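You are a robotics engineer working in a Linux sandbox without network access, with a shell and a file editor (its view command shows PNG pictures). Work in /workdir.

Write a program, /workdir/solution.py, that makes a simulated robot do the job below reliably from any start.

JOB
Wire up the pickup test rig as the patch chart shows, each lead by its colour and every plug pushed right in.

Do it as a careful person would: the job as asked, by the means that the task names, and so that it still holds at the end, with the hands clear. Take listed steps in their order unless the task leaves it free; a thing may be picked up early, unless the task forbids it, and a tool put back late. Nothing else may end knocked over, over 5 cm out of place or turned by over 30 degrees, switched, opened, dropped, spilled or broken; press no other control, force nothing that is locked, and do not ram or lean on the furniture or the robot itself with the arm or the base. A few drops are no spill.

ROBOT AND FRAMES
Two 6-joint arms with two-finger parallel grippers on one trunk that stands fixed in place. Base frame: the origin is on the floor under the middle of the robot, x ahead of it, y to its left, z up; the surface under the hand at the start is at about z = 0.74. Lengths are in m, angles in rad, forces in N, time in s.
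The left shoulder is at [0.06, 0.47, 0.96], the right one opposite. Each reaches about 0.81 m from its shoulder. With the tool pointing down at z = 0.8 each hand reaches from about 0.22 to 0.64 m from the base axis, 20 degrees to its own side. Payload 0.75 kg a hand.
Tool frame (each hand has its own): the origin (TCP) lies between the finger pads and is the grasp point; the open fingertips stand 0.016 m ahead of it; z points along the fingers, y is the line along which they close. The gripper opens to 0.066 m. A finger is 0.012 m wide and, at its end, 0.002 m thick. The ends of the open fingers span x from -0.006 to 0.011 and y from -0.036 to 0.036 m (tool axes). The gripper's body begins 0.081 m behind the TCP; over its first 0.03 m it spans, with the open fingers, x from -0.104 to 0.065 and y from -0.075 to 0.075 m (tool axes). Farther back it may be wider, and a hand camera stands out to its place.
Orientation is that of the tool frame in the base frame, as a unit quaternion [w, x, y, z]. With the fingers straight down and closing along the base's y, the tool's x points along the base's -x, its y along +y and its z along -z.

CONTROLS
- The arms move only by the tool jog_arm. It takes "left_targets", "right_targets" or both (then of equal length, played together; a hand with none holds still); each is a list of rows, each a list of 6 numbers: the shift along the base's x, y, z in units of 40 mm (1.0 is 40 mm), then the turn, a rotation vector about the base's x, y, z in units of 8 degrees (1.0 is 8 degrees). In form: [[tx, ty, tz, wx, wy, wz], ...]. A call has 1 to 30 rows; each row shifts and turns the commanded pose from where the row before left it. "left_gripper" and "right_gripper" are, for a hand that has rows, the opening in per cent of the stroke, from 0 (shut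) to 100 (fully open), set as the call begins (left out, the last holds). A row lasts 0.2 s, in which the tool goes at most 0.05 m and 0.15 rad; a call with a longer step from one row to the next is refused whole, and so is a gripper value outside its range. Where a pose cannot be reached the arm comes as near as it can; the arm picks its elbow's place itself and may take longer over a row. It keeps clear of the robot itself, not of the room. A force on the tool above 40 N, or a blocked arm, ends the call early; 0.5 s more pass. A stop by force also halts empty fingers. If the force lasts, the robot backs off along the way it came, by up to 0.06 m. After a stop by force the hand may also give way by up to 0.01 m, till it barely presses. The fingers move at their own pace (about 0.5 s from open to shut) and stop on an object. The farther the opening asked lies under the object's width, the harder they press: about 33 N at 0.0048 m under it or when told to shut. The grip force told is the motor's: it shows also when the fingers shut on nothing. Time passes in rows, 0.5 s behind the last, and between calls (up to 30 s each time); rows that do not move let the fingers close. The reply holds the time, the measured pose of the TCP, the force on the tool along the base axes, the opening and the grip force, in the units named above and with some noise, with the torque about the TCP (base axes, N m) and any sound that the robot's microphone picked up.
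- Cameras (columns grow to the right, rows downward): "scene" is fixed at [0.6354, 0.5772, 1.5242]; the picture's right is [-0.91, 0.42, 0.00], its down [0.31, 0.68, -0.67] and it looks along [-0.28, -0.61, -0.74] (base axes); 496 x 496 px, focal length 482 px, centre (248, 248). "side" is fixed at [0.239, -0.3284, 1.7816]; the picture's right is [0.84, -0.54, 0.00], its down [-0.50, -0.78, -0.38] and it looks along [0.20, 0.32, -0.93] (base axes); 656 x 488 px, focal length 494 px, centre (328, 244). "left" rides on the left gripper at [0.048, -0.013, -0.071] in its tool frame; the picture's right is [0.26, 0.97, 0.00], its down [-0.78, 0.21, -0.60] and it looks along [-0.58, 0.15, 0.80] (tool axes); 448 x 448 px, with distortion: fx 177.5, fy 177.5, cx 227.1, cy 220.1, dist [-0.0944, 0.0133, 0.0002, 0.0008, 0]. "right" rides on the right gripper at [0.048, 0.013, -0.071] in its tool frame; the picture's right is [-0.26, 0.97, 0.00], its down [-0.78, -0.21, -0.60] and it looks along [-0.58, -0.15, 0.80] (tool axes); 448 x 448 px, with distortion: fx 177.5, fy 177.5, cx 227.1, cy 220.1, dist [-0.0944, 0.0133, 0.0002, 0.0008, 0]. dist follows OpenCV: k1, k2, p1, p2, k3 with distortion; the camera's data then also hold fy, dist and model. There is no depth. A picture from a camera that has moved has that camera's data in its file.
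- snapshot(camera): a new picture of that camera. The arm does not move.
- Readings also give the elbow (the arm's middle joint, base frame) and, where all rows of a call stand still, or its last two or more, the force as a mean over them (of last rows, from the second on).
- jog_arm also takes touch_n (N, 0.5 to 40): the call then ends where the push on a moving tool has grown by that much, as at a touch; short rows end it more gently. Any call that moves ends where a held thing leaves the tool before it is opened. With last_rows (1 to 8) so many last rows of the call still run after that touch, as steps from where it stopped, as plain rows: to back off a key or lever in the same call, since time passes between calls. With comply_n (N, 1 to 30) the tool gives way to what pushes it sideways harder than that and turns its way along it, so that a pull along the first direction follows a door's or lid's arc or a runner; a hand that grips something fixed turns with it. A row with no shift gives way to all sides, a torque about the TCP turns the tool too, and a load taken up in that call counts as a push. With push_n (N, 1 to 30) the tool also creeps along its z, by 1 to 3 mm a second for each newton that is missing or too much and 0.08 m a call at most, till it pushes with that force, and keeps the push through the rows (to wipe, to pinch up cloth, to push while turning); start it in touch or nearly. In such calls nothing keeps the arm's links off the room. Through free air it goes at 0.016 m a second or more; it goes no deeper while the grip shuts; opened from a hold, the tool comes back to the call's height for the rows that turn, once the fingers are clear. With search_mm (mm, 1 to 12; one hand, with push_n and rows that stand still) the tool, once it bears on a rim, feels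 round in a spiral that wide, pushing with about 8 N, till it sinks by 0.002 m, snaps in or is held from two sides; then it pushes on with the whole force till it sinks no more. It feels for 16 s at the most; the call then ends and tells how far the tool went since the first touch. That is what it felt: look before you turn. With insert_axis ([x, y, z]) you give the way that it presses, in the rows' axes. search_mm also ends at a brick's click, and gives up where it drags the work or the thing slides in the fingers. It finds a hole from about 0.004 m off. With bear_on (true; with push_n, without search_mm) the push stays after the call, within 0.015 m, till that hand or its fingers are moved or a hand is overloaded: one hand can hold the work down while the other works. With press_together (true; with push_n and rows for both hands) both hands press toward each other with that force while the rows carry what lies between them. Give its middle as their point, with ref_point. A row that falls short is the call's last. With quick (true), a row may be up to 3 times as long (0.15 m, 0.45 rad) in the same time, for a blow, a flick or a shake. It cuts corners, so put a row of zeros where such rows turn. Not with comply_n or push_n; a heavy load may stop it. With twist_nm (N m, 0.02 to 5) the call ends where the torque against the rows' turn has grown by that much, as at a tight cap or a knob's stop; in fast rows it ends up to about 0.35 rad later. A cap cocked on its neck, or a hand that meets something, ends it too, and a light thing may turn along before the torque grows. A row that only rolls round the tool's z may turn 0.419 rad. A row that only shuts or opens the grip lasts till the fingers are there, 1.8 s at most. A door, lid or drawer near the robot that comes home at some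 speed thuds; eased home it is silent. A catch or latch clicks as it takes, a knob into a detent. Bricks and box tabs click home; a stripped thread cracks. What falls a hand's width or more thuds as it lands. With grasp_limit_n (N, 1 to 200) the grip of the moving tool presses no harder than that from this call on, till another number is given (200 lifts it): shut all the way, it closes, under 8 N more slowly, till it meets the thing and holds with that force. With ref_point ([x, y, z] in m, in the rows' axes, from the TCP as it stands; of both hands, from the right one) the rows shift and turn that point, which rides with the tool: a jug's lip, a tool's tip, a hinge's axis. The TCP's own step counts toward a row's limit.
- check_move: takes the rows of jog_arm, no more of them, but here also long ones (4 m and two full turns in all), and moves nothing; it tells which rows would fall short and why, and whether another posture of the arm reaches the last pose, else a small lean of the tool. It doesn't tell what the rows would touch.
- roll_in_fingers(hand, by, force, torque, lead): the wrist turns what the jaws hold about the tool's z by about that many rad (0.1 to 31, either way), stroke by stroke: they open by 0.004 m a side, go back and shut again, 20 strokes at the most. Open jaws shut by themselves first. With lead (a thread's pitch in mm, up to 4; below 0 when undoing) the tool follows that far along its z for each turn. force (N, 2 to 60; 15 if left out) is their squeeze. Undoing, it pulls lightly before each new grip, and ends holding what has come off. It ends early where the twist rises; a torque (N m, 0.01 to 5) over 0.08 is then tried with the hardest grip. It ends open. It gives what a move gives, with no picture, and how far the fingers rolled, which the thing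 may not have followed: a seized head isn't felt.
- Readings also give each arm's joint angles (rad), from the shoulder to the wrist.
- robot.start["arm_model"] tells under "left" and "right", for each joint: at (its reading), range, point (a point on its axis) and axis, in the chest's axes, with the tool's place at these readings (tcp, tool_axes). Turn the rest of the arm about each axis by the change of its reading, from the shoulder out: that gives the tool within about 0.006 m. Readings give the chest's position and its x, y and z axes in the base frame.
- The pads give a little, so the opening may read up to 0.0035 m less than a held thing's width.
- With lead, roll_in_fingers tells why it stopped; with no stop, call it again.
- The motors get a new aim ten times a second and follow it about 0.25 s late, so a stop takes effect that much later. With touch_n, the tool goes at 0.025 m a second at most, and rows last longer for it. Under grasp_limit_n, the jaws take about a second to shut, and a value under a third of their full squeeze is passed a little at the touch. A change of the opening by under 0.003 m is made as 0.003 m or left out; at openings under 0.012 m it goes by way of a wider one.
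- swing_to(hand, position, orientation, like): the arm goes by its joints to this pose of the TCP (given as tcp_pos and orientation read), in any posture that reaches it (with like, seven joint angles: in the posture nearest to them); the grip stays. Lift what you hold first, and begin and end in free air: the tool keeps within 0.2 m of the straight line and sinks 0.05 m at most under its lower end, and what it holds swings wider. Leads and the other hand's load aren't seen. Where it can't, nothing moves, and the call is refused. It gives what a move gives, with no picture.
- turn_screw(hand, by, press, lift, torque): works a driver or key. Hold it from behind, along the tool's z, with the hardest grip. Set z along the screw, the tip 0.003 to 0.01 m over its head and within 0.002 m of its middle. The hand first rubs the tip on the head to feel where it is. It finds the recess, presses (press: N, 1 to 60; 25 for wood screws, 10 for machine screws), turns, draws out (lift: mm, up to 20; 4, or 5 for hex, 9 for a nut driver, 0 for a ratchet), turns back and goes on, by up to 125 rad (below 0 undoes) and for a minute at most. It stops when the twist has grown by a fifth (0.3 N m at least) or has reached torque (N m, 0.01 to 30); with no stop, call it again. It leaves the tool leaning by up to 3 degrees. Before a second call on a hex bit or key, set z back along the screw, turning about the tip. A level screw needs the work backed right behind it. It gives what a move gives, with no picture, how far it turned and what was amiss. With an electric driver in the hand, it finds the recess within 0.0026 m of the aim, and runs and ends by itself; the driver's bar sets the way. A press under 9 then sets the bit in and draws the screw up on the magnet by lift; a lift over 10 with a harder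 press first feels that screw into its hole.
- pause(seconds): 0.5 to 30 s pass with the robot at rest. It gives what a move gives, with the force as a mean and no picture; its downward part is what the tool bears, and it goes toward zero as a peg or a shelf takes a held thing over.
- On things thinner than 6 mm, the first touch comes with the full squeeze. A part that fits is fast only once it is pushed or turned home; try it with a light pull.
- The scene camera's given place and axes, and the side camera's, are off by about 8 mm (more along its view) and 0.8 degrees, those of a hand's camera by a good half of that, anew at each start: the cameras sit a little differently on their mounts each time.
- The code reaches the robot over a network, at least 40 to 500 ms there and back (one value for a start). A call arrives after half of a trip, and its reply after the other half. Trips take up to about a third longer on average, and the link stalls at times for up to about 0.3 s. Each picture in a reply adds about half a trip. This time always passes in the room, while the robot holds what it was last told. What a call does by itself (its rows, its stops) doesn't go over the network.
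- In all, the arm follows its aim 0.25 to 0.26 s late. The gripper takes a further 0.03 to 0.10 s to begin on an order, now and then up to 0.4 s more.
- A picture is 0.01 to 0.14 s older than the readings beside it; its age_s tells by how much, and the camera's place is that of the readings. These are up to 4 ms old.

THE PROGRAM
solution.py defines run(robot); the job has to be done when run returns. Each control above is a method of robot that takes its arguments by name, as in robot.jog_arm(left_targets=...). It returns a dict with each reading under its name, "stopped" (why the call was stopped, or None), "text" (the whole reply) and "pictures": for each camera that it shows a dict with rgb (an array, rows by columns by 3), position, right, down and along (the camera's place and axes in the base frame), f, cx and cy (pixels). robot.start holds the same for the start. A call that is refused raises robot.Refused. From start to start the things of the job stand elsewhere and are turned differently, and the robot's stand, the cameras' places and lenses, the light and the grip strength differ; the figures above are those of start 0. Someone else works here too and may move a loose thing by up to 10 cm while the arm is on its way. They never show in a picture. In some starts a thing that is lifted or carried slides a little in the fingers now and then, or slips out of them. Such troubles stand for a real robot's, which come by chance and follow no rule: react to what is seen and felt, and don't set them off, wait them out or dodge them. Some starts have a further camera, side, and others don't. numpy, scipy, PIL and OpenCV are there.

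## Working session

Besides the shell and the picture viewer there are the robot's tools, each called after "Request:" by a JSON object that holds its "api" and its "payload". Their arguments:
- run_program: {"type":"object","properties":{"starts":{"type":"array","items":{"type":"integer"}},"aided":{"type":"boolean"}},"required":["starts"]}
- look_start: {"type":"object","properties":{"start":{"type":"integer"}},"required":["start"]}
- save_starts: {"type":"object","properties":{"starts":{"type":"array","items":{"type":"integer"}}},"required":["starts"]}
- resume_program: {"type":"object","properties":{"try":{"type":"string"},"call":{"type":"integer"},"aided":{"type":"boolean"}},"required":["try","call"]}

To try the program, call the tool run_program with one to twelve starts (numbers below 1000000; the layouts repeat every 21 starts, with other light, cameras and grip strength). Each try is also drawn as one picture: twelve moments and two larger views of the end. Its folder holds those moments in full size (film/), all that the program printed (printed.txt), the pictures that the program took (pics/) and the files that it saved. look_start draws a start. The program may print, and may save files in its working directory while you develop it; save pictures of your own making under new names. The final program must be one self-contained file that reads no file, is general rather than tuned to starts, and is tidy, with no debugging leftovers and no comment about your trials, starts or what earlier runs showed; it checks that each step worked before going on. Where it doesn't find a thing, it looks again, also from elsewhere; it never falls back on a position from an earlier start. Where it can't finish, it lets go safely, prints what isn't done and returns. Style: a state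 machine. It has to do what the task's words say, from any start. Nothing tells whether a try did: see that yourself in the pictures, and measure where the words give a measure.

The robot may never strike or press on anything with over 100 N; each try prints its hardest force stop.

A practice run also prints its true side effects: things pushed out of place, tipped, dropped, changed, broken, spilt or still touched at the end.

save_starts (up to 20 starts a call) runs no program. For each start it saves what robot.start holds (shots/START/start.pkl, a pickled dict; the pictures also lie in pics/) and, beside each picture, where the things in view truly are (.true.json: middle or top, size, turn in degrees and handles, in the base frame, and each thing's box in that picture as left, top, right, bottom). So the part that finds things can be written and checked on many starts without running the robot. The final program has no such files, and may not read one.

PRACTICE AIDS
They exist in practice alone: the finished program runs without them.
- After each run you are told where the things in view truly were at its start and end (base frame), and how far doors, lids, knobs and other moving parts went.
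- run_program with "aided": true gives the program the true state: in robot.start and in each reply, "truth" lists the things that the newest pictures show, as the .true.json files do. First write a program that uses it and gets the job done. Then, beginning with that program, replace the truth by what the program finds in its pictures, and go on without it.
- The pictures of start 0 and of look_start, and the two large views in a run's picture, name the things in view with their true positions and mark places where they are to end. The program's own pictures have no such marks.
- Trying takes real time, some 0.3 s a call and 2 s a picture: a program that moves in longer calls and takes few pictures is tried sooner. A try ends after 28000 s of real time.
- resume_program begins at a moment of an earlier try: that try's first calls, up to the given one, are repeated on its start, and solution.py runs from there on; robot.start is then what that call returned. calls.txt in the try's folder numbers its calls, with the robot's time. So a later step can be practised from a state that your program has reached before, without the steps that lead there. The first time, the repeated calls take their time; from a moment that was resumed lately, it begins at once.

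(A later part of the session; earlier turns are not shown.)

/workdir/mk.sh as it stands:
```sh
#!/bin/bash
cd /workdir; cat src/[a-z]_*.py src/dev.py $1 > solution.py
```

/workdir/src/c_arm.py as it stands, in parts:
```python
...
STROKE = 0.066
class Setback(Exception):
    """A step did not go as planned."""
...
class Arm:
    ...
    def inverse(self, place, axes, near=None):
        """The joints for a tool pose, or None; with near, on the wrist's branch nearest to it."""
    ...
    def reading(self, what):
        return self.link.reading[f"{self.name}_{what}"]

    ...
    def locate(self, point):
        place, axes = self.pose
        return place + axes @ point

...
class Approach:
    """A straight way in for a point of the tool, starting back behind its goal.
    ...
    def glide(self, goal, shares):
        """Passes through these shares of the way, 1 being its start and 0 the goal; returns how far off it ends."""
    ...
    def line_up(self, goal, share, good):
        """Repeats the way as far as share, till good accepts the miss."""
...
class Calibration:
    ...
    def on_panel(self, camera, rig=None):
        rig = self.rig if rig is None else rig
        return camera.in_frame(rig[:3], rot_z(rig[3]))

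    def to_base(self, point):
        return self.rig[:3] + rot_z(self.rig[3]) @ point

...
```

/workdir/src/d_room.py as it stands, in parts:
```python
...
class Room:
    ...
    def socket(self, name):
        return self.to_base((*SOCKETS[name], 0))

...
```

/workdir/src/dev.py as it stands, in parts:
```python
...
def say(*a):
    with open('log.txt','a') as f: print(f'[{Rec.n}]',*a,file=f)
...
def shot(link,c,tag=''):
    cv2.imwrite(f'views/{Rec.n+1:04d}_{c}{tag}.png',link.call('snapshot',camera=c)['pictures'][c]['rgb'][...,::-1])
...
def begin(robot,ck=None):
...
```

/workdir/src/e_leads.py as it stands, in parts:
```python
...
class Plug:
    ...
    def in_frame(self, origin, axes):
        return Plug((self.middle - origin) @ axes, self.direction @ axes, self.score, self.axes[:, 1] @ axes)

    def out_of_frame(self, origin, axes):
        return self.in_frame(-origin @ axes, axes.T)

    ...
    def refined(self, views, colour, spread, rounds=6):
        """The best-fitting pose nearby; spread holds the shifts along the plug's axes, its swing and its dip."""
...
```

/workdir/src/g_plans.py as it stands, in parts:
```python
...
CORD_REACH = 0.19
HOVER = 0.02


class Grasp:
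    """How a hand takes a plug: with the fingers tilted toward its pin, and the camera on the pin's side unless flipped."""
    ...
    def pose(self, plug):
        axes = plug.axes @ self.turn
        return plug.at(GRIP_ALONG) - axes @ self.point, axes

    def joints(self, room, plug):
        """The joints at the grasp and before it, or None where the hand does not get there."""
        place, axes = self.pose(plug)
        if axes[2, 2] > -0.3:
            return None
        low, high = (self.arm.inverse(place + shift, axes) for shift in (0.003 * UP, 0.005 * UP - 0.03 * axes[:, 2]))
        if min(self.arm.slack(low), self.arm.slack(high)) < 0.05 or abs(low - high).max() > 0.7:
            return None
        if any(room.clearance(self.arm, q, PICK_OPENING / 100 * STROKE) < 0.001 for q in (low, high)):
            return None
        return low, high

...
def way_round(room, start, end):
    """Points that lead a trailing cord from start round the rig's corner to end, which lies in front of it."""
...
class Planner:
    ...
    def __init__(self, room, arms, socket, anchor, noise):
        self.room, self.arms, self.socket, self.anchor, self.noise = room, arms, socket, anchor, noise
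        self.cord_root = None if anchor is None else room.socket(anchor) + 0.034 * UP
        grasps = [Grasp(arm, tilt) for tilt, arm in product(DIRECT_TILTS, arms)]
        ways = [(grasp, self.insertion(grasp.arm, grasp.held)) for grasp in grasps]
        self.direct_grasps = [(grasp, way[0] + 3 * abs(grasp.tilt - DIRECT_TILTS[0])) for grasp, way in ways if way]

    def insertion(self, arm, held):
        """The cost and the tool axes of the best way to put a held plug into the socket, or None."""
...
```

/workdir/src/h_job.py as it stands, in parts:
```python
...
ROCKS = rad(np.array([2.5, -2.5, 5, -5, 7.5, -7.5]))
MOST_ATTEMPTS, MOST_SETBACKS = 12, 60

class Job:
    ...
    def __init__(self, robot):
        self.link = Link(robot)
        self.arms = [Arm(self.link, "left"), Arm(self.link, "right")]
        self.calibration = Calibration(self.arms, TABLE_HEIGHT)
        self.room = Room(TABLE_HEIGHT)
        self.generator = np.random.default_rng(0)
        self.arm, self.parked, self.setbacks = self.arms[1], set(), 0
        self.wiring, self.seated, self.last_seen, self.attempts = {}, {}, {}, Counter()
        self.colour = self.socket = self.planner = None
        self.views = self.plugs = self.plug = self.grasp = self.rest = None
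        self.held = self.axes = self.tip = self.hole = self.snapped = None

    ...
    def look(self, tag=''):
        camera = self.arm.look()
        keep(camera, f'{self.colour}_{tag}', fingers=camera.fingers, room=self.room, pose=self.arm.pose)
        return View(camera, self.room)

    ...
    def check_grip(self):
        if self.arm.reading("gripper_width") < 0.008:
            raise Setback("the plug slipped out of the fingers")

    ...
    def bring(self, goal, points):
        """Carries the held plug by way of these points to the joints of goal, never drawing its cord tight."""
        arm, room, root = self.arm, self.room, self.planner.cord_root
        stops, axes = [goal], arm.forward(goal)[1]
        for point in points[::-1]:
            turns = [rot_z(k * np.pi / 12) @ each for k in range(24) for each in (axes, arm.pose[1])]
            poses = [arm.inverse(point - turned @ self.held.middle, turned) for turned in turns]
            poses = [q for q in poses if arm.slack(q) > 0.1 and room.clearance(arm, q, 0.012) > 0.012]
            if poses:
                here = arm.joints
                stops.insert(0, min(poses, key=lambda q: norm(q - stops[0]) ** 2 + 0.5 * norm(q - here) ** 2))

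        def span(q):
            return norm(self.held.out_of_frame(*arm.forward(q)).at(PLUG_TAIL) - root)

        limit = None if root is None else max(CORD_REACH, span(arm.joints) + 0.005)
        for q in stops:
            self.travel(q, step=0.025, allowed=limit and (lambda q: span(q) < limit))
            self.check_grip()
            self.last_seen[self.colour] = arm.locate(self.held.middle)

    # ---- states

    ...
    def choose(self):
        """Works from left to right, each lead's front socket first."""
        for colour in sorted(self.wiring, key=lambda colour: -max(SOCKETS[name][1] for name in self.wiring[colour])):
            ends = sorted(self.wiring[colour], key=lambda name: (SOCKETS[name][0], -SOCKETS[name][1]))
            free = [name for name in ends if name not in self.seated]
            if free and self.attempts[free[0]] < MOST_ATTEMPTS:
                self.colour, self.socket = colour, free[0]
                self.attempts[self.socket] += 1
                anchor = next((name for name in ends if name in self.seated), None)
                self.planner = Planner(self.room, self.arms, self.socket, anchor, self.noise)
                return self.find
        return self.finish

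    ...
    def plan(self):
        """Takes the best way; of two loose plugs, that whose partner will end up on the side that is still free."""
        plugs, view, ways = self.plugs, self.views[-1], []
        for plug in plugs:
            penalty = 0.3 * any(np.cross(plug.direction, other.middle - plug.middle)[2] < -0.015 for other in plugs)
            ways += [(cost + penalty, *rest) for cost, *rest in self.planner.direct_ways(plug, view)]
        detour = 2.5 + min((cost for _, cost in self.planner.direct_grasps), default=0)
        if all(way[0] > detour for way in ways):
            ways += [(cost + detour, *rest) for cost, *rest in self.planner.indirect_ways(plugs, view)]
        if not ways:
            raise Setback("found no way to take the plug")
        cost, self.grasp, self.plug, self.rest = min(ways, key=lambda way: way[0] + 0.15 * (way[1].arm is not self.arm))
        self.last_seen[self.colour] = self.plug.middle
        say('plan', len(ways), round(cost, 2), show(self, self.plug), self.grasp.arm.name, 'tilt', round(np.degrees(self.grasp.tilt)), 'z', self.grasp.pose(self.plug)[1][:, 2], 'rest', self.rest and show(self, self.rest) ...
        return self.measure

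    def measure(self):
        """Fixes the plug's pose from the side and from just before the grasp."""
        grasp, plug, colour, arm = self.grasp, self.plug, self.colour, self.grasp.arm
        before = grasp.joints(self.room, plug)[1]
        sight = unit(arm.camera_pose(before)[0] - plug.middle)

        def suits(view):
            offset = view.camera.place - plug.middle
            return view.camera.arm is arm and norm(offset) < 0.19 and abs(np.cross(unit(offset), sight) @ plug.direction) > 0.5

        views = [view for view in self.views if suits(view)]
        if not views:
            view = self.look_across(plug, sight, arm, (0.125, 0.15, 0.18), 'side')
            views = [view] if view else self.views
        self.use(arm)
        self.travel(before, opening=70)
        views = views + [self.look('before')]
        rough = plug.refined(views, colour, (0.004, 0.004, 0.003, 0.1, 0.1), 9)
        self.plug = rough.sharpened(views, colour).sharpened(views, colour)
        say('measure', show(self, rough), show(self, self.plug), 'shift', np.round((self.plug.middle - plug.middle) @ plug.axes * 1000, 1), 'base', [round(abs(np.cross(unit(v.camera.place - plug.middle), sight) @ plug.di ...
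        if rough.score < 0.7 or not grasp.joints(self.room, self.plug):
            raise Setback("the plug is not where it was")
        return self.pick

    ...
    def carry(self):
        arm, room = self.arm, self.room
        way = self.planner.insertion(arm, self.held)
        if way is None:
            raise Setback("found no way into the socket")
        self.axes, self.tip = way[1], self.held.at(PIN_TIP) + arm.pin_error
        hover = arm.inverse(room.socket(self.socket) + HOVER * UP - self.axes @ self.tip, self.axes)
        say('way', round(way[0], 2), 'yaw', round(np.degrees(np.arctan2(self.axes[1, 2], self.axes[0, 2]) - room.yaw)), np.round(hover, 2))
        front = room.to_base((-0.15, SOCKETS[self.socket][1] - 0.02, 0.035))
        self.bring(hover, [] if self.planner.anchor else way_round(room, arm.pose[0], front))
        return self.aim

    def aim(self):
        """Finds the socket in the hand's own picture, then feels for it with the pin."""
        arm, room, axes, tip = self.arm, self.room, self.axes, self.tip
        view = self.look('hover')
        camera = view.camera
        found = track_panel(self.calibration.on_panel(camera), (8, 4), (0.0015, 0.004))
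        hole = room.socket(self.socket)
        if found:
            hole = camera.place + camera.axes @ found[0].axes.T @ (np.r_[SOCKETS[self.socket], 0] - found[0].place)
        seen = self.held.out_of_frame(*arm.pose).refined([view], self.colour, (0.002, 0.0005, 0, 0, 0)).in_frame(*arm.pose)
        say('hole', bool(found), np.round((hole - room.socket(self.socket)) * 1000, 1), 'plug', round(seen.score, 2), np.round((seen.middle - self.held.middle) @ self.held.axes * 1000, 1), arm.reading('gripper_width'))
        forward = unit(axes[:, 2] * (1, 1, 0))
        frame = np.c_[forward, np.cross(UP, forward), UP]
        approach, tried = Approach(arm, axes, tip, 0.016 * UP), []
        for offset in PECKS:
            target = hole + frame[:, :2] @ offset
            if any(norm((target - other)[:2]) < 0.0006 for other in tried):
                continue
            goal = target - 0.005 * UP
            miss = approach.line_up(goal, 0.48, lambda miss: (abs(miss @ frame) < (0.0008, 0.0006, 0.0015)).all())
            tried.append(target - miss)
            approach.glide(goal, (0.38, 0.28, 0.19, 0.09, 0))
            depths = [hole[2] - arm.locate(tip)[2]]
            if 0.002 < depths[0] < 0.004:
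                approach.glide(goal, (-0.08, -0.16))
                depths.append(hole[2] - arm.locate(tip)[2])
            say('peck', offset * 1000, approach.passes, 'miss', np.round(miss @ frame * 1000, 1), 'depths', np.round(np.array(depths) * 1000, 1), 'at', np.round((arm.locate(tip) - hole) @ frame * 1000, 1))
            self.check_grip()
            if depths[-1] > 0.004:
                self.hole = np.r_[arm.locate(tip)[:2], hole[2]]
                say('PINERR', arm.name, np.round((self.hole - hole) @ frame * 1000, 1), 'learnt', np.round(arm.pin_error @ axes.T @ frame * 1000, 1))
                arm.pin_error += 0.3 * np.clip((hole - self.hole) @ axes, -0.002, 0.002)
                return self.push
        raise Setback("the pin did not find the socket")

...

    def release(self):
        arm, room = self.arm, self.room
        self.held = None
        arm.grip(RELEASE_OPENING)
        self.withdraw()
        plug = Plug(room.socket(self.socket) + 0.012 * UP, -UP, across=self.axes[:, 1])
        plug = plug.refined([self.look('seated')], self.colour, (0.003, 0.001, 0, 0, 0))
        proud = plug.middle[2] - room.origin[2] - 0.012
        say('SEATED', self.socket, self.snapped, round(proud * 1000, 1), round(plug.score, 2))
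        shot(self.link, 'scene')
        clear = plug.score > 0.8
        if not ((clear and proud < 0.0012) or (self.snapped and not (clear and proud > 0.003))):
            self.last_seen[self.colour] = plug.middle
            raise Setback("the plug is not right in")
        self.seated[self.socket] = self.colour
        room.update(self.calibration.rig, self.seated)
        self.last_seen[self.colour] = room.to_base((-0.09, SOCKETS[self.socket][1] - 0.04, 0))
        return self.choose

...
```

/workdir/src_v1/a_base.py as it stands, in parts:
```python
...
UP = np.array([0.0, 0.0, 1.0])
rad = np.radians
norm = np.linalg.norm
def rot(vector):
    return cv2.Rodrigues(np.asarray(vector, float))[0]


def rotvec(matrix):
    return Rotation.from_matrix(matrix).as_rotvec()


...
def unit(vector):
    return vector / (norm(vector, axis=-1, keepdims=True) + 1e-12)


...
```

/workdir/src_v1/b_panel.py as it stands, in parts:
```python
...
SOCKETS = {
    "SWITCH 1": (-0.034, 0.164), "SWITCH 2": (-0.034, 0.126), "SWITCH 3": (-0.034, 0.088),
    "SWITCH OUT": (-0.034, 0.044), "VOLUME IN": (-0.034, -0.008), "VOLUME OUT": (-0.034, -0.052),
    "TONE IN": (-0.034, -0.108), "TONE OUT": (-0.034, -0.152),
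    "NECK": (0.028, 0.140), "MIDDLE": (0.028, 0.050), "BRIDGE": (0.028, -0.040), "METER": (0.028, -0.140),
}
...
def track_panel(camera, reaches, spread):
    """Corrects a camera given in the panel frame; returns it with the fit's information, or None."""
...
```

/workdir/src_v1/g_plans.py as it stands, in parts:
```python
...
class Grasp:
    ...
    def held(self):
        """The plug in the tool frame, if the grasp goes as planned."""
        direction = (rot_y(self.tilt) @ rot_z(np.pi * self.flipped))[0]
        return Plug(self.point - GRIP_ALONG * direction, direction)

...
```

View /workdir/t.png

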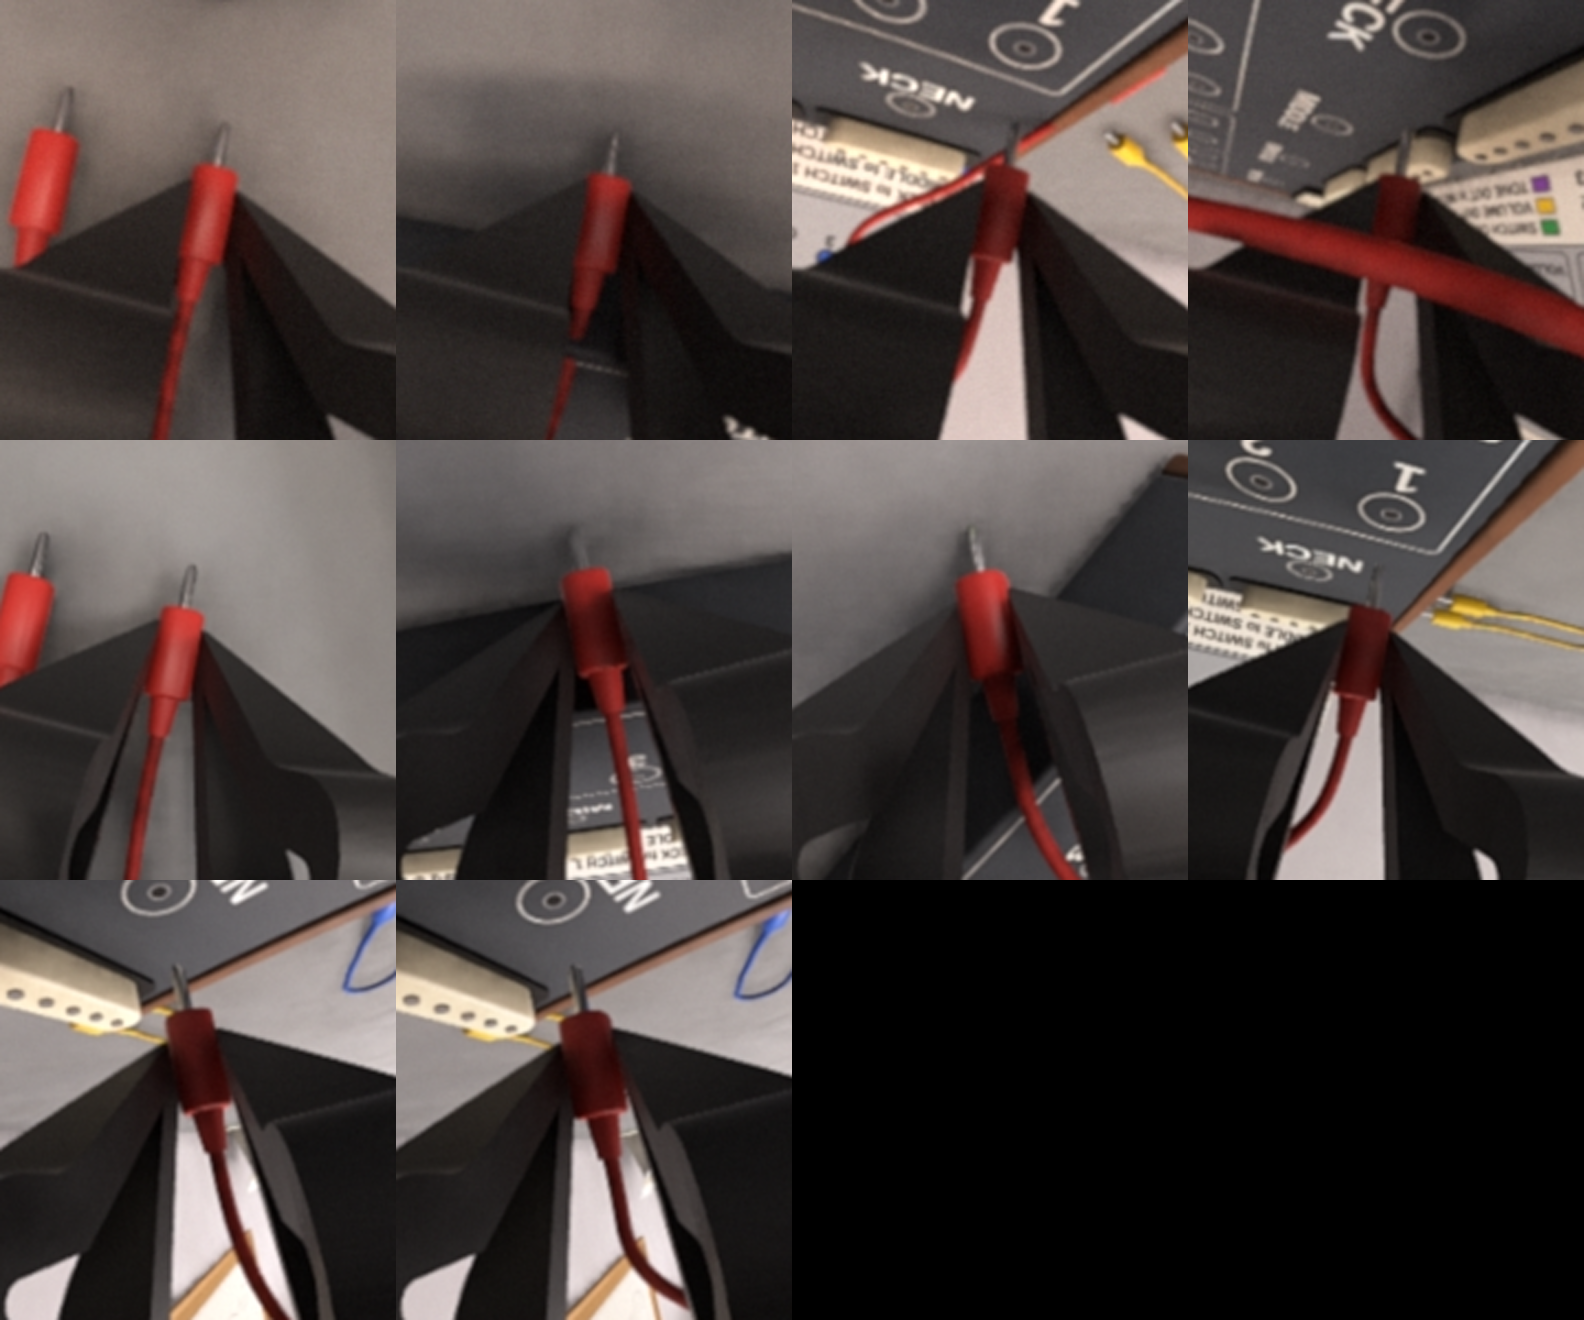

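```bash
cd /workdir && grep -E 'push|peck|hole|held|way |SEATED|plugs|plan |measure' runs/023_start0/log.txt | cut -c1-200 | head -60; grep -E '\] push' runs/023_start1/log.txt runs/023_start4/log.txt| cut -c1-200
```

```text
[48] == plan red SWITCH 1 left t 109.0 real 126 cpu 8 10:12:16
[48] plan 8 0.54 <[-149.4  271.7  -36. ] yaw -125 dip -0.0 s 0.96> left tilt 42 z [-0.2772 -0.609  -0.7431] rest None
[48] == measure red SWITCH 1 left t 109.0 real 126 cpu 8 10:12:16
[52] measure <[-149.9  272.2  -36. ] yaw -125 dip -0.8 s 0.96> <[-149.9  272.2  -35.9] yaw -124 dip 0.4 s 0.96> shift [-0.1  0.8 -0.1] base [np.float64(0.57)]
[57] held [-0.4 -0.  14.5] 41.9 0.83 shift [ 0.8 -0.2  0. ]
[58] way 0.0 yaw 0 [ 1.11  0.64  1.62 -1.08  0.94  1.99]
[61] hole True [ 0.  -0.6  0.2] plug 0.82 [2.7 0.  0. ] 0.0108
[65] peck [0. 0.] 2 miss [ 0.4  0.2 -0.6] depths [3.2 4.1] at [ 1.4  0.2 -4.1]
[65] == push red SWITCH 1 left t 141.5 real 183 cpu 9 10:13:14
[66] push 3 at [-0.2  0.2 -6.8] rot [-0.  -0.1  0.3] [1.0, -1.9, 2.5] 0
[67] push 3.5 at [-0.3  0.2 -7.1] rot [-0.2 -0.1  0.5] [1.3, -2.9, 4.4] 0
[68] push 7.0 at [-0.2  0.1 -8.3] rot [-0.6  0.   0.6] [2.9, -4.2, 6.0] 0
[69] push 7.5 at [-0.3  0.1 -9.1] rot [-0.4 -0.   0.1] [0.6, -3.5, 7.9] 0
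[70] push 11.0 at [-0.4  0.2 -9.5] rot [-0.3  0.   0. ] [2.1, 0.4, 9.5] 0
[71] push 14.5 at [ -0.6   0.4 -10.7] rot [-0.4  0.4  0. ] [2.3, 3.6, 14.4] 0
[72] push 15.0 at [ -0.6   0.4 -10.8] rot [-0.4  0.4  0.1] [0.9, 4.2, 15.8] 0
[73] push 18.5 at [ -1.7   0.4 -14.9] rot [-0.7  0.5  0.5] [6.0, -4.2, 16.7] 1
[74] push 19.5 at [ -1.7   0.4 -15. ] rot [-0.4  0.6  0.2] [0.3, 2.5, 19.3] 1
[75] push 0 at [ -1.    0.5 -15. ] rot [ 1.5 -0.4 -0.7] [-7.9, 13.0, 3.2] 1
[78] SEATED SWITCH 1 True -0.3 0.97
[83] plugs ['<[-106.3   81.2  -18. ] yaw -173 dip 64.2 s 0.89>'] ['<[-106.3   81.4  -18. ] yaw -171 dip 64.5 s 0.89>']
[83] == plan red NECK left t 169.2 real 231 cpu 10 10:14:01
[83] plan 10 1.73 <[-106.3   81.4  -18. ] yaw -171 dip 64.5 s 0.89> right tilt 42 z [ 0.3698  0.1001 -0.9237] rest None
[83] == measure red NECK left t 169.2 real 231 cpu 11 10:14:01
[88] measure <[-106.4   82.2  -18. ] yaw -174 dip 65.3 s 0.93> <[-106.3   82.4  -18.1] yaw -176 dip 65.6 s 0.93> shift [-0.   1.1  0.2] base [np.float64(0.71)]
[93] held [ 2.4 -0.  14.4] 42.0 0.87 shift [-0.6 -0.9  0. ]
[94] way 1.21 yaw 68 [ 0.78  0.94  1.03  0.82  0.58 -1.14]
[96] hole False [0. 0. 0.] plug 0.91 [ 1.6 -0.1 -0. ] 0.0111
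[102] peck [0. 0.] 5 miss [-0.4  0.2  0.2] depths [0.6] at [ 1.7 -0.2 -0.6]
[106] peck [1.4 0. ] 7 miss [-0.5 -0.3 -0.5] depths [2.  2.5] at [ 3.   0.  -2.5]
[108] peck [-1.4  0. ] 8 miss [-0.7 -0.4  1.1] depths [0.4] at [ 1.5  0.1 -0.4]
[112] peck [0.5 1.2] 11 miss [-0.6  0.3 -1.1] depths [0.6] at [ 2.   0.7 -0.6]
[115] peck [-0.5 -1.2] 13 miss [ 0.2 -0.4  0.7] depths [-0.2] at [ 1.4 -0.9  0.2]
[119] peck [2.8 0. ] 16 miss [-0.  -0.5  0.3] depths [2.] at [ 3.1  0.  -2. ]
[123] peck [-2.8  0. ] 19 miss [-0.4  0.4  1. ] depths [-0.6] at [-0.9 -1.9  0.6]
[126] peck [-1.2  1.2] 21 miss [-0.4  0.1 -0.2] depths [0.1] at [ 0.5  1.1 -0.1]
[129] peck [ 1.2 -1.2] 23 miss [ 0.7  0.3 -0.5] depths [1.5] at [ 1.9  0.1 -1.5]
[132] peck [2.2 1.2] 25 miss [-0.1 -0.2 -0.3] depths [0.5] at [ 2.7  0.  -0.5]
[136] peck [-2.2 -1.2] 28 miss [0.3 0.4 0.1] depths [-0.4] at [-1.3 -1.7  0.4]
[139] peck [4.2 0. ] 30 miss [ 0.1 -0.5  0.9] depths [-0.6] at [ 6.  -0.4  0.6]
[142] peck [-4.2  0. ] 32 miss [-0.4  0.1  0.7] depths [-0.6] at [-2.5 -0.3  0.6]
[151] plugs ['<[-117.   126.1  -21.4] yaw 132 dip 38.1 s 0.94>'] ['<[-115.9  126.4  -22. ] yaw 129 dip 39.4 s 0.94>']
[151] == plan red NECK right t 314.7 real 522 cpu 13 10:18:53
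[151] plan 17 2.14 <[-115.9  126.4  -22. ] yaw 129 dip 39.4 s 0.94> right tilt 42 z [ 0.1684  0.3701 -0.9136] rest None
[151] == measure red NECK right t 314.7 real 522 cpu 13 10:18:53
[155] measure <[-115.9  127.4  -24.4] yaw 126 dip 40.6 s 0.93> <[-115.8  127.3  -24.7] yaw 126 dip 41.2 s 0.93> shift [ 2.2 -0.3  1.8] base [np.float64(0.52)]
[160] held [ 1.4 -0.  11.9] 41.7 0.92 shift [ 0.5 -0.7 -0. ]
[161] way 1.35 yaw 68 [ 0.78  0.95  1.02  0.83  0.58 -1.15]
[163] hole True [0.2 1.2 0.6] plug 0.88 [ 1.5 -0.4 -0. ] 0.0111
[168] peck [0. 0.] 4 miss [-0.5 -0.1  0.3] depths [1.3] at [ 1.9  0.3 -1.3]
runs/023_start1/log.txt:[67] push 3 at [ 0.3  0.3 -4.7] rot [ 0.6 -0.2  0.3] [-3.4, 4.6, 7.0] 0
runs/023_start1/log.txt:[68] push 6.5 at [ 0.5  0.2 -7.1] rot [0.2 0.2 0.3] [-3.5, 4.7, 10.8] 0
runs/023_start1/log.txt:[69] push 7.0 at [ 0.6  0.2 -7.1] rot [0.1 0.1 0.4] [-0.9, 1.9, 12.2] 0
runs/023_start1/log.txt:[70] push 7.0 at [-0.3  0.6 -8.4] rot [-0.   2.2 -0.1] [-2.6, 4.4, 12.0] 0
runs/023_start1/log.txt:[71] push 7.5 at [-0.4  0.5 -8.4] rot [-0.1  2.3 -0. ] [-4.9, 6.6, 12.9] 0
runs/023_start1/log.txt:[72] push 11.0 at [-0.4  0.7 -8.4] rot [-0.3  2.6  0.2] [-2.8, 4.5, 17.8] 0
runs/023_start1/log.txt:[73] push 14.5 at [-0.5  0.7 -8.4] rot [-0.3  3.   0.2] [-4.1, 6.4, 20.5] 0
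runs/023_start1/log.txt:[74] push 18.0 at [-0.5  0.5 -8.5] rot [-0.8  3.   0.8] [0.2, 1.8, 22.7] 0
runs/023_start1/log.txt:[75] push 21.5 at [-1.   0.7 -9.2] rot [-0.8  3.1  0.8] [1.0, 1.9, 23.8] 0
runs/023_start1/log.txt:[76] push 25.0 at [ -2.4   0.8 -15. ] rot [-0.8  3.3  0.8] [5.4, -3.9, 26.3] 1
runs/023_start1/log.txt:[77] push 26.0 at [ -2.3   0.7 -15.1] rot [-0.8  3.1  0.7] [-1.6, 2.5, 30.9] 1
runs/023_start1/log.txt:[78] push 0 at [  0.2   0.1 -16. ] rot [ 1.5  1.9 -0.5] [-21.8, 17.9, 13.9] 1
runs/023_start4/log.txt:[81] push 3 at [ 0.4 -0.1 -6.1] rot [ 0.5 -0.2  0.3] [-2.8, 2.2, 6.2] 0
runs/023_start4/log.txt:[82] push 3.5 at [ 0.7  0.1 -7. ] rot [ 0.3 -0.2  0.4] [-2.0, 0.1, 6.0] 0
runs/023_start4/log.txt:[83] push 4.0 at [ 0.6  0.  -8.5] rot [ 0.1 -0.1  0.1] [-2.7, -0.6, 9.6] 0
runs/023_start4/log.txt:[84] push 4.5 at [ 0.6  0.1 -8.6] rot [ 0.2 -0.1 -0. ] [-3.0, 1.6, 9.2] 0
runs/023_start4/log.txt:[85] push 8.0 at [ 0.4  0.2 -9.1] rot [-0.2  0.   0.2] [2.5, -1.6, 9.9] 0
runs/023_start4/log.txt:[86] push 11.5 at [ 0.2  0.3 -9.8] rot [-0.3  0.3  0.2] [2.4, -1.3, 13.5] 0
runs/023_start4/log.txt:[87] push 15.0 at [ -0.8   0.5 -13.9] rot [-0.6  0.8  0.4] [6.1, -4.8, 13.1] 1
runs/023_start4/log.txt:[88] push 16.0 at [ -0.6   0.3 -14. ] rot [-0.7  0.3  0.2] [4.1, -3.7, 17.5] 1
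runs/023_start4/log.txt:[89] push 0 at [ -0.4   0.3 -14.1] rot [ 0.5 -0.2 -0.5] [-12.1, 12.7, 6.9] 1
```

```bash
cd /workdir && python - <<'E'
import re
p='src/h_job.py';s=open(p).read()
a=s.index('    def aim(self):');b=s.index('    def release(self):')
s=s[:a]+'''    def aim(self):
        """Finds the socket in the hand's own picture."""
        arm, room = self.arm, self.room
        view = self.look('hover')
        camera = view.camera
        found = track_panel(self.calibration.on_panel(camera), (8, 4), (0.0015, 0.004))
        hole = room.socket(self.socket)
        if found:
            hole = camera.place + camera.axes @ found[0].axes.T @ (np.r_[SOCKETS[self.socket], 0] - found[0].place)
            say('camrot', np.round(np.degrees(rotvec(camera.axes @ found[0].axes.T @ room.axes.T)), 2))
        seen = self.held.out_of_frame(*arm.pose).refined([view], self.colour, (0.002, 0.0005, 0, 0, 0)).in_frame(*arm.pose)
        say('hole', bool(found), np.round((hole - room.socket(self.socket)) * 1000, 1), 'plug', round(seen.score, 2), np.round((seen.middle - self.held.middle) @ self.held.axes * 1000, 1), arm.reading('gripper_width'))
        shot(self.link, 'scene', '_hover')
        self.insertion = Insertion(arm, self.axes, self.tip, hole)
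        return self.feel

    def feel(self):
        """Feels for the socket with the pin."""
        while not self.insertion.peck():
            self.check_grip()
        return self.push

    def push(self):
        self.snapped, depth = self.insertion.push()
        self.check_grip()
        if not self.snapped and depth < 0.009:
            raise Setback("the plug did not go in")
        return self.release

'''+s[b:]
a=s.index('PECKS =');b=s.index('MOST_ATTEMPTS, MOST')
s=s[:a]+s[b:]
s=s.replace("self.held = self.axes = self.tip = self.hole = self.snapped = None","self.held = self.axes = self.tip = self.insertion = self.snapped = None")
s=s.replace('''        """Works from left to right, each lead's front socket first."""
        for colour in sorted(self.wiring, key=lambda colour: -max(SOCKETS[name][1] for name in self.wiring[colour])):
            ends = sorted(self.wiring[colour], key=lambda name: (SOCKETS[name][0], -SOCKETS[name][1]))
''','''        """Takes the back row before the front row that would be in its way, and works from left to right."""
        for colour in sorted(self.wiring, key=lambda colour: max(SOCKETS[name] for name in self.wiring[colour]), reverse=True):
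            ends = sorted(self.wiring[colour], key=SOCKETS.get, reverse=True)
''')
s=s.replace('''        front = room.to_base((-0.15, SOCKETS[self.socket][1] - 0.02, 0.035))
        self.bring(hover, [] if self.planner.anchor else way_round(room, arm.pose[0], front))
''','''        above = [np.r_[point[:2], room.origin[2] + HANG_HEIGHT] for point in (arm.pose[0], room.socket(self.socket))]
        self.bring(hover, [] if self.planner.anchor else above)
''')
s=s.replace('''            self.last_seen[self.colour] = arm.locate(self.held.middle)
''','''            self.last_seen[self.colour] = arm.locate(self.held.middle)
            if q is not goal: shot(self.link, 'scene', '_way')
''')
s=s.replace('''penalty = 0.3 * any(np.cross(plug.direction, other.middle - plug.middle)[2] < -0.015 for other in plugs)''',
'''sides = [np.cross(plug.direction, other.middle - plug.middle)[2] for other in plugs]
            penalty = 1.0 * any(side * self.planner.free_side > 0.015 for side in sides)''')
s=s.replace("if rough.score < 0.7 or not grasp.joints(self.room, self.plug):","if rough.score < 0.7 or not grasp.joints(self.room, self.plug, -0.003):")
s=s.replace("self.last_seen[self.colour] = room.to_base((-0.09, SOCKETS[self.socket][1] - 0.04, 0))","self.last_seen[self.colour] = room.socket(self.socket) + room.axes @ (-0.02, 0.04 * self.planner.free_side, 0)")
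open(p,'w').write(s)

p='src/g_plans.py';s=open(p).read()
s=s.replace("HOVER = 0.02\n","HOVER, HANG_HEIGHT = 0.02, 0.3\n")
s=s.replace("def joints(self, room, plug):","def joints(self, room, plug, margin=0.0005):").replace("PICK_OPENING / 100 * STROKE) < 0.001 for q in (low, high)","PICK_OPENING / 100 * STROKE) < margin for q in (low, high)")
s=s.replace('''        grasps = [Grasp(arm, tilt) for''','''        self.free_side = 1 if SOCKETS[socket][1] < -0.12 else -1
        grasps = [Grasp(arm, tilt) for''')
s=s.rstrip('\n')+'''


# ---------------------------------------------------------------- putting a plug in

PECKS = np.array([(0, 0), (1.7, 0), (-1.7, 0), (0.6, 1.5), (-0.6, -1.5), (3.4, 0), (-3.4, 0), (-1.4, 1.5), (1.4, -1.5),
                  (2.6, 1.5), (-2.6, -1.5), (5.1, 0), (-5.1, 0)]) / 1000
ROCKS = rad(np.array([2, -2, 4, -4, 6, -6, 0]))


class Insertion:
    """The held plug's way into its socket: axes is the tool's turn, tip the pin's end in the tool frame."""

    def __init__(self, arm, axes, tip, hole):
        self.arm, self.axes, self.tip, self.hole = arm, axes, tip, hole
        forward = unit(axes[:, 2] * (1, 1, 0))
        self.frame = np.c_[forward, np.cross(UP, forward), UP]
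        self.approach = Approach(arm, axes, tip, 0.016 * UP)
        self.targets = [hole + self.frame[:, :2] @ offset for offset in PECKS]
        self.floors, self.trim, self.spot = [0.0], np.zeros(6), hole

    @property
    def depth(self):
        return self.hole[2] - self.arm.locate(self.tip)[2]

    def press(self, force, rock=0.0, lead=0.0015):
        """Bears down on the pin and keeps it upright over its spot; returns how far it went."""
        arm, before, axes = self.arm, self.depth, rot(rock * self.axes[:, 1]) @ self.axes

        def joints(depth):
            q = arm.inverse(self.spot - depth * UP - axes @ self.tip, axes, arm.aim)
            if q is None:
                raise Setback("the push was out of reach")
            return q

        arm.press(joints(before + lead) + self.trim, self.spot - before * UP, force)
        if before < 0.004:
            self.spot = np.r_[arm.locate(self.tip)[:2], self.hole[2]]
        self.trim += 0.5 * (joints(self.depth) - arm.joints)
        say('push', force, round(np.degrees(rock)), 'at', np.round((arm.locate(self.tip) - self.hole) @ self.frame * 1000, 1), 'rot', np.round(np.degrees(rotvec(arm.pose[1] @ self.axes.T)) @ self.frame, 1), arm.reading('force'), arm.link.snaps)
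        return self.depth - before

    def peck(self):
        """Sets the pin down at the next spot; tells whether it went into the socket there."""
        if not self.targets:
            raise Setback("the pin did not find the socket")
        arm, frame, floor = self.arm, self.frame, np.median(self.floors)
        target = self.targets.pop(0)
        goal = target - (floor + 0.003) * UP
        miss = self.approach.line_up(goal, 0.36, lambda miss: (abs(miss @ frame) < (0.001, 0.0008, 0.0015)).all())
        self.approach.glide(goal, (0.27, 0.18, 0.09, 0))
        say('peck', np.round((target - self.hole) @ frame * 1000, 1), self.approach.passes, 'miss', np.round(miss @ frame * 1000, 1), 'at', np.round((arm.locate(self.tip) - self.hole) @ frame * 1000, 1))
        self.spot, self.trim = np.r_[(target - miss)[:2], self.hole[2]], np.zeros(6)
        self.targets = [other for other in self.targets if norm(other - self.spot) > 0.0007]
        for force, least in ((4, 0.001), (6, 0.0015), (8, 0.004)):
            self.press(force)
            if self.depth > floor + 0.004:
                say('PINERR', arm.name, np.round((self.spot - self.hole) @ frame * 1000, 1), 'learnt', np.round(arm.pin_error @ self.axes.T @ frame * 1000, 1), 'pecks', len(self.floors))
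                arm.pin_error += 0.3 * np.clip((self.hole - self.spot) @ self.axes, -0.002, 0.002)
                return True
            if self.depth < floor + least:
                break
        self.floors.append(self.depth)
        return False

    def push(self):
        """Presses harder while the plug stands, and rocks it where it binds; returns whether it snapped in, and its depth."""
        link, floor = self.arm.link, np.median(self.floors)
        snaps, force, rock, rocks = link.snaps, 7, 0.0, {deep: list(ROCKS) for deep in (False, True)}
        for _ in range(30):
            went = self.press(force, rock)
            deep = self.depth > floor + 0.006
            if link.snaps > snaps or self.depth > floor + 0.017:
                break
            if went > 0.0008:
                force += 0.5
            elif force < (17 if deep else 9):
                force += 3.5
            elif rocks[deep]:
                rock = rocks[deep].pop(0)
            elif force < 23:
                force += 3.5
            else:
                break
        if link.snaps > snaps:
            self.press(force + 1, rock, 0)
        self.press(force / 3, rock, 0)
        return link.snaps > snaps, self.depth - floor


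'''
open(p,'w').write(s)
E
cat > e.py <<'E'
LIMIT=720
STOP=lambda job,state: job.setbacks>=5
def run(robot): begin(robot)
E
./mk.sh e.py; python -c "import ld"; grep -n "def choose" -A12 src/h_job.py
```

```text
202:    def choose(self):
203-        """Takes the back row before the front row that would be in its way, and works from left to right."""
204-        for colour in sorted(self.wiring, key=lambda colour: max(SOCKETS[name] for name in self.wiring[colour]), reverse=True):
205-            ends = sorted(self.wiring[colour], key=SOCKETS.get, reverse=True)
206-            free = [name for name in ends if name not in self.seated]
207-            if free and self.attempts[free[0]] < MOST_ATTEMPTS:
208-                self.colour, self.socket = colour, free[0]
209-                self.attempts[self.socket] += 1
210-                anchor = next((name for name in ends if name in self.seated), None)
211-                self.planner = Planner(self.room, self.arms, self.socket, anchor, self.noise)
212-                return self.find
213-        return self.finish
214-
```

Request:
{"api": "run_program", "payload": {"starts": [0,1,4,5,8,9]}}

```text
start 0: the program ran to its end; ended at 249 s after 121 calls; force stops 0; side effects: none; picture: runs/024_start0/film.png
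truly, at the start (base frame, m): red patch lead middle [0.343, 0.244, 0.743]; red plug middle [0.291, 0.176, 0.746], turned 67.0 degrees; red plug middle [0.328, 0.16, 0.746], turned 66.0 degrees; white patch lead middle [0.425, -0.431, 0.743]; white plug middle [0.394, -0.352, 0.746], turned 98.0 degrees; white plug middle [0.433, -0.346, 0.746], turned 98.0 degrees; blue patch lead middle [0.405, 0.277, 0.743]; blue plug middle [0.372, 0.197, 0.746], turned 82.0 degrees; blue plug middle [0.412, 0.191, 0.746], turned 81.0 degrees; green patch lead middle [0.535, -0.442, 0.743]; green plug middle [0.503, -0.363, 0.746], turned 98.0 degrees; green plug middle [0.543, -0.356, 0.746], turned 99.0 degrees; yellow patch lead middle [0.567, 0.285, 0.743]; yellow plug middle [0.56, 0.2, 0.746], turned 99.0 degrees; yellow plug middle [0.6, 0.206, 0.746], turned 98.0 degrees; purple patch lead middle [0.674, -0.419, 0.743]
truly, at the end (base frame, m): red patch lead middle [0.544, 0.11, 0.789]; red plug middle [0.491, 0.08, 0.792], turned 10.0 degrees; red plug middle [0.611, 0.033, 0.747], turned -161.0 degrees; white patch lead middle [0.425, -0.431, 0.743]; white plug middle [0.394, -0.352, 0.746], turned 98.0 degrees; white plug middle [0.433, -0.346, 0.746], turned 98.0 degrees; blue patch lead middle [0.405, 0.277, 0.743]; blue plug middle [0.372, 0.197, 0.746], turned 150.0 degrees; blue plug middle [0.414, 0.191, 0.746], turned 24.0 degrees; green patch lead middle [0.535, -0.442, 0.743]; green plug middle [0.503, -0.363, 0.746], turned 98.0 degrees; green plug middle [0.543, -0.356, 0.746], turned 99.0 degrees; yellow patch lead middle [0.567, 0.285, 0.743]; yellow plug middle [0.56, 0.2, 0.746], turned 99.0 degrees; yellow plug middle [0.6, 0.206, 0.746], turned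 98.0 degrees; purple patch lead middle [0.674, -0.419, 0.743]

start 1: the program ran to its end; ended at 324 s after 217 calls; force stops 0; side effects: none; picture: runs/024_start1/film.png
truly, at the start (base frame, m): red patch lead middle [0.421, 0.286, 0.743]; red plug middle [0.423, 0.2, 0.746], turned 106.0 degrees; red plug middle [0.461, 0.211, 0.746], turned 105.0 degrees; white patch lead middle [0.354, -0.271, 0.743]; white plug middle [0.301, -0.205, 0.746], turned 116.0 degrees; white plug middle [0.337, -0.188, 0.746], turned 116.0 degrees; blue patch lead middle [0.515, 0.325, 0.743]; blue plug middle [0.496, 0.241, 0.746], turned 92.0 degrees; blue plug middle [0.536, 0.241, 0.746], turned 91.0 degrees; green patch lead middle [0.482, -0.402, 0.743]; green plug middle [0.489, -0.316, 0.746], turned 72.0 degrees; green plug middle [0.527, -0.329, 0.746], turned 73.0 degrees; yellow patch lead middle [0.643, 0.283, 0.743]; yellow plug middle [0.584, 0.22, 0.746], turned 60.0 degrees; yellow plug middle [0.619, 0.201, 0.746], turned 60.0 degrees; purple patch lead middle [0.664, -0.421, 0.743]
truly, at the end (base frame, m): red patch lead middle [0.616, 0.088, 0.809]; red plug middle [0.56, 0.07, 0.792], turned -6.0 degrees; red plug middle [0.585, 0.016, 0.788], turned 127.0 degrees; white patch lead middle [0.354, -0.271, 0.743]; white plug middle [0.301, -0.205, 0.746], turned 116.0 degrees; white plug middle [0.337, -0.188, 0.746], turned 116.0 degrees; blue patch lead middle [0.515, 0.325, 0.743]; blue plug middle [0.497, 0.241, 0.746], turned 164.0 degrees; blue plug middle [0.536, 0.241, 0.746], turned 91.0 degrees; green patch lead middle [0.482, -0.402, 0.743]; green plug middle [0.489, -0.316, 0.746], turned 72.0 degrees; green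 plug middle [0.527, -0.329, 0.746], turned 73.0 degrees; yellow patch lead middle [0.643, 0.283, 0.743]; yellow plug middle [0.584, 0.22, 0.746], turned 60.0 degrees; yellow plug middle [0.619, 0.201, 0.746], turned 60.0 degrees; purple patch lead middle [0.664, -0.421, 0.743]

start 4: the program ran to its end; ended at 512 s after 275 calls; force stops 2, the hardest at 40 N; side effects: red patch b is still touched; picture: runs/024_start4/film.png
truly, at the start (base frame, m): red patch lead middle [0.3, 0.239, 0.743]; red plug middle [0.3, 0.153, 0.746], turned 104.0 degrees; red plug middle [0.339, 0.163, 0.746], turned 104.0 degrees; white patch lead middle [0.367, -0.307, 0.743]; white plug middle [0.299, -0.254, 0.746], turned 129.0 degrees; white plug middle [0.33, -0.229, 0.746], turned 129.0 degrees; blue patch lead middle [0.505, 0.273, 0.743]; blue plug middle [0.508, 0.187, 0.746], turned 105.0 degrees; blue plug middle [0.546, 0.198, 0.746], turned 105.0 degrees; green plug middle [0.506, -0.335, 0.746], turned 85.0 degrees; green plug middle [0.546, -0.338, 0.746], turned 86.0 degrees; yellow patch lead middle [0.701, 0.264, 0.743]; yellow plug middle [0.666, 0.186, 0.746], turned 79.0 degrees; yellow plug middle [0.705, 0.178, 0.746], turned 79.0 degrees; purple patch lead middle [0.603, -0.403, 0.743]; purple plug middle [0.583, -0.32, 0.746], turned 90.0 degrees
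truly, at the end (base frame, m): red patch lead middle [0.503, 0.151, 0.833]; red plug middle [0.468, 0.125, 0.791], turned 9.0 degrees; red plug middle [0.483, 0.098, 0.806], turned 71.0 degrees; white patch lead middle [0.367, -0.307, 0.743]; white plug middle [0.299, -0.254, 0.746], turned 129.0 degrees; white plug middle [0.33, -0.229, 0.746], turned 129.0 degrees; blue patch lead middle [0.505, 0.273, 0.743]; blue plug middle [0.508, 0.187, 0.746], turned 105.0 degrees; blue plug middle [0.546, 0.198, 0.746], turned 105.0 degrees; green patch lead middle [0.519, -0.419, 0.743]; green plug middle [0.506, -0.335, 0.746], turned 85.0 degrees; green plug middle [0.546, -0.338, 0.746], turned 86.0 degrees; yellow patch lead middle [0.701, 0.264, 0.743]; yellow plug middle [0.666, 0.186, 0.746], turned 79.0 degrees; yellow plug middle [0.705, 0.178, 0.746], turned 79.0 degrees; purple patch lead middle [0.603, -0.403, 0.743]

start 5: the program ran to its end; ended at 262 s after 114 calls; force stops 0; side effects: none; picture: runs/024_start5/film.png
truly, at the start (base frame, m): red patch lead middle [0.319, 0.24, 0.743]; red plug middle [0.34, 0.156, 0.746], turned 118.0 degrees; red plug middle [0.375, 0.175, 0.746], turned 117.0 degrees; white patch lead middle [0.335, -0.333, 0.743]; white plug middle [0.309, -0.252, 0.746], turned 94.0 degrees; white plug middle [0.349, -0.249, 0.746], turned 95.0 degrees; blue patch lead middle [0.509, 0.272, 0.743]; blue plug middle [0.491, 0.188, 0.746], turned 92.0 degrees; blue plug middle [0.531, 0.189, 0.746], turned 92.0 degrees; green patch lead middle [0.493, -0.447, 0.743]; green plug middle [0.508, -0.363, 0.746], turned 67.0 degrees; green plug middle [0.545, -0.379, 0.746], turned 67.0 degrees; yellow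 patch lead middle [0.622, 0.244, 0.743]; yellow plug middle [0.589, 0.165, 0.746], turned 80.0 degrees; yellow plug middle [0.628, 0.158, 0.746], turned 80.0 degrees; purple patch lead middle [0.584, -0.432, 0.743]
truly, at the end (base frame, m): red patch lead middle [0.57, 0.078, 0.782]; red plug middle [0.529, 0.034, 0.792], turned -4.0 degrees; red plug middle [0.667, 0.042, 0.746], turned -132.0 degrees; white patch lead middle [0.335, -0.333, 0.743]; white plug middle [0.309, -0.252, 0.746], turned 94.0 degrees; white plug middle [0.349, -0.249, 0.746], turned 95.0 degrees; blue patch lead middle [0.509, 0.272, 0.743]; blue plug middle [0.491, 0.188, 0.746], turned 92.0 degrees; blue plug middle [0.531, 0.189, 0.746], turned 92.0 degrees; green patch lead middle [0.493, -0.447, 0.743]; green plug middle [0.508, -0.363, 0.746], turned 67.0 degrees; green plug middle [0.545, -0.379, 0.746], turned 67.0 degrees; yellow patch lead middle [0.622, 0.244, 0.743]; yellow plug middle [0.589, 0.165, 0.746], turned 80.0 degrees; yellow plug middle [0.628, 0.158, 0.746], turned 80.0 degrees; purple patch lead middle [0.584, -0.432, 0.743]

start 8: the program ran to its end; ended at 245 s after 134 calls; force stops 0; side effects: none; picture: runs/024_start8/film.png
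truly, at the start (base frame, m): red patch lead middle [0.423, 0.331, 0.743]; red plug middle [0.405, 0.247, 0.746], turned 92.0 degrees; red plug middle [0.445, 0.248, 0.746], turned 92.0 degrees; white patch lead middle [0.348, -0.408, 0.743]; white plug middle [0.353, -0.323, 0.746], turned 74.0 degrees; white plug middle [0.391, -0.334, 0.746], turned 74.0 degrees; blue patch lead middle [0.534, 0.315, 0.743]; blue plug middle [0.49, 0.241, 0.746], turned 73.0 degrees; blue plug middle [0.528, 0.229, 0.746], turned 72.0 degrees; green patch lead middle [0.51, -0.434, 0.743]; green plug middle [0.494, -0.35, 0.746], turned 87.0 degrees; green plug middle [0.534, -0.352, 0.746], turned 87.0 degrees; yellow patch lead middle [0.634, 0.303, 0.743]; yellow plug middle [0.589, 0.23, 0.746], turned 71.0 degrees; yellow plug middle [0.627, 0.217, 0.746], turned 71.0 degrees; purple patch lead middle [0.642, -0.38, 0.743]
truly, at the end (base frame, m): red patch lead middle [0.595, 0.105, 0.792]; red plug middle [0.54, 0.079, 0.792], turned -8.0 degrees; red plug middle [0.639, 0.022, 0.747], turned -179.0 degrees; white patch lead middle [0.348, -0.408, 0.743]; white plug middle [0.353, -0.323, 0.746], turned 74.0 degrees; white plug middle [0.391, -0.334, 0.746], turned 74.0 degrees; blue patch lead middle [0.534, 0.315, 0.743]; blue plug middle [0.49, 0.241, 0.746], turned 73.0 degrees; blue plug middle [0.528, 0.229, 0.746], turned 72.0 degrees; green patch lead middle [0.51, -0.434, 0.743]; green plug middle [0.494, -0.35, 0.746], turned 87.0 degrees; green plug middle [0.534, -0.352, 0.746], turned 87.0 degrees; yellow patch lead middle [0.634, 0.303, 0.743]; yellow plug middle [0.589, 0.23, 0.746], turned 71.0 degrees; yellow plug middle [0.627, 0.217, 0.746],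 turned 71.0 degrees; purple patch lead middle [0.642, -0.38, 0.743]

start 9: the program ran to its end; ended at 208 s after 105 calls; force stops 1, the hardest at 40 N; side effects: none; picture: runs/024_start9/film.png
truly, at the start (base frame, m): red patch lead middle [0.408, 0.204, 0.743]; red plug middle [0.352, 0.139, 0.746], turned 63.0 degrees; red plug middle [0.388, 0.121, 0.746], turned 63.0 degrees; white patch lead middle [0.353, -0.371, 0.743]; white plug middle [0.311, -0.296, 0.746], turned 105.0 degrees; white plug middle [0.35, -0.285, 0.746], turned 106.0 degrees; blue patch lead middle [0.489, 0.268, 0.743]; blue plug middle [0.504, 0.183, 0.746], turned 114.0 degrees; blue plug middle [0.541, 0.199, 0.746], turned 114.0 degrees; green patch lead middle [0.542, -0.415, 0.743]; green plug middle [0.492, -0.346, 0.746], turned 112.0 degrees; green plug middle [0.529, -0.33, 0.746], turned 113.0 degrees; yellow patch lead middle [0.587, 0.274, 0.743]; yellow plug middle [0.604, 0.19, 0.746], turned 114.0 degrees; yellow plug middle [0.64, 0.206, 0.746], turned 114.0 degrees; purple patch lead middle [0.611, -0.416, 0.743]
truly, at the end (base frame, m): red patch lead middle [0.617, 0.096, 0.785]; red plug middle [0.56, 0.072, 0.793], turned -3.0 degrees; red plug middle [0.682, 0.017, 0.746], turned -157.0 degrees; white patch lead middle [0.353, -0.371, 0.743]; white plug middle [0.311, -0.296, 0.746], turned 105.0 degrees; white plug middle [0.35, -0.285, 0.746], turned 106.0 degrees; blue patch lead middle [0.489, 0.268, 0.743]; blue plug middle [0.505, 0.183, 0.746], turned 138.0 degrees; blue plug middle [0.541, 0.199, 0.746], turned 114.0 degrees; green patch lead middle [0.542, -0.415, 0.743]; green plug middle [0.492, -0.346,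 0.746], turned 112.0 degrees; green plug middle [0.529, -0.33, 0.746], turned 113.0 degrees; yellow patch lead middle [0.587, 0.274, 0.743]; yellow plug middle [0.604, 0.19, 0.746], turned 114.0 degrees; yellow plug middle [0.64, 0.206, 0.746], turned 114.0 degrees; purple patch lead middle [0.611, -0.416, 0.743]
```

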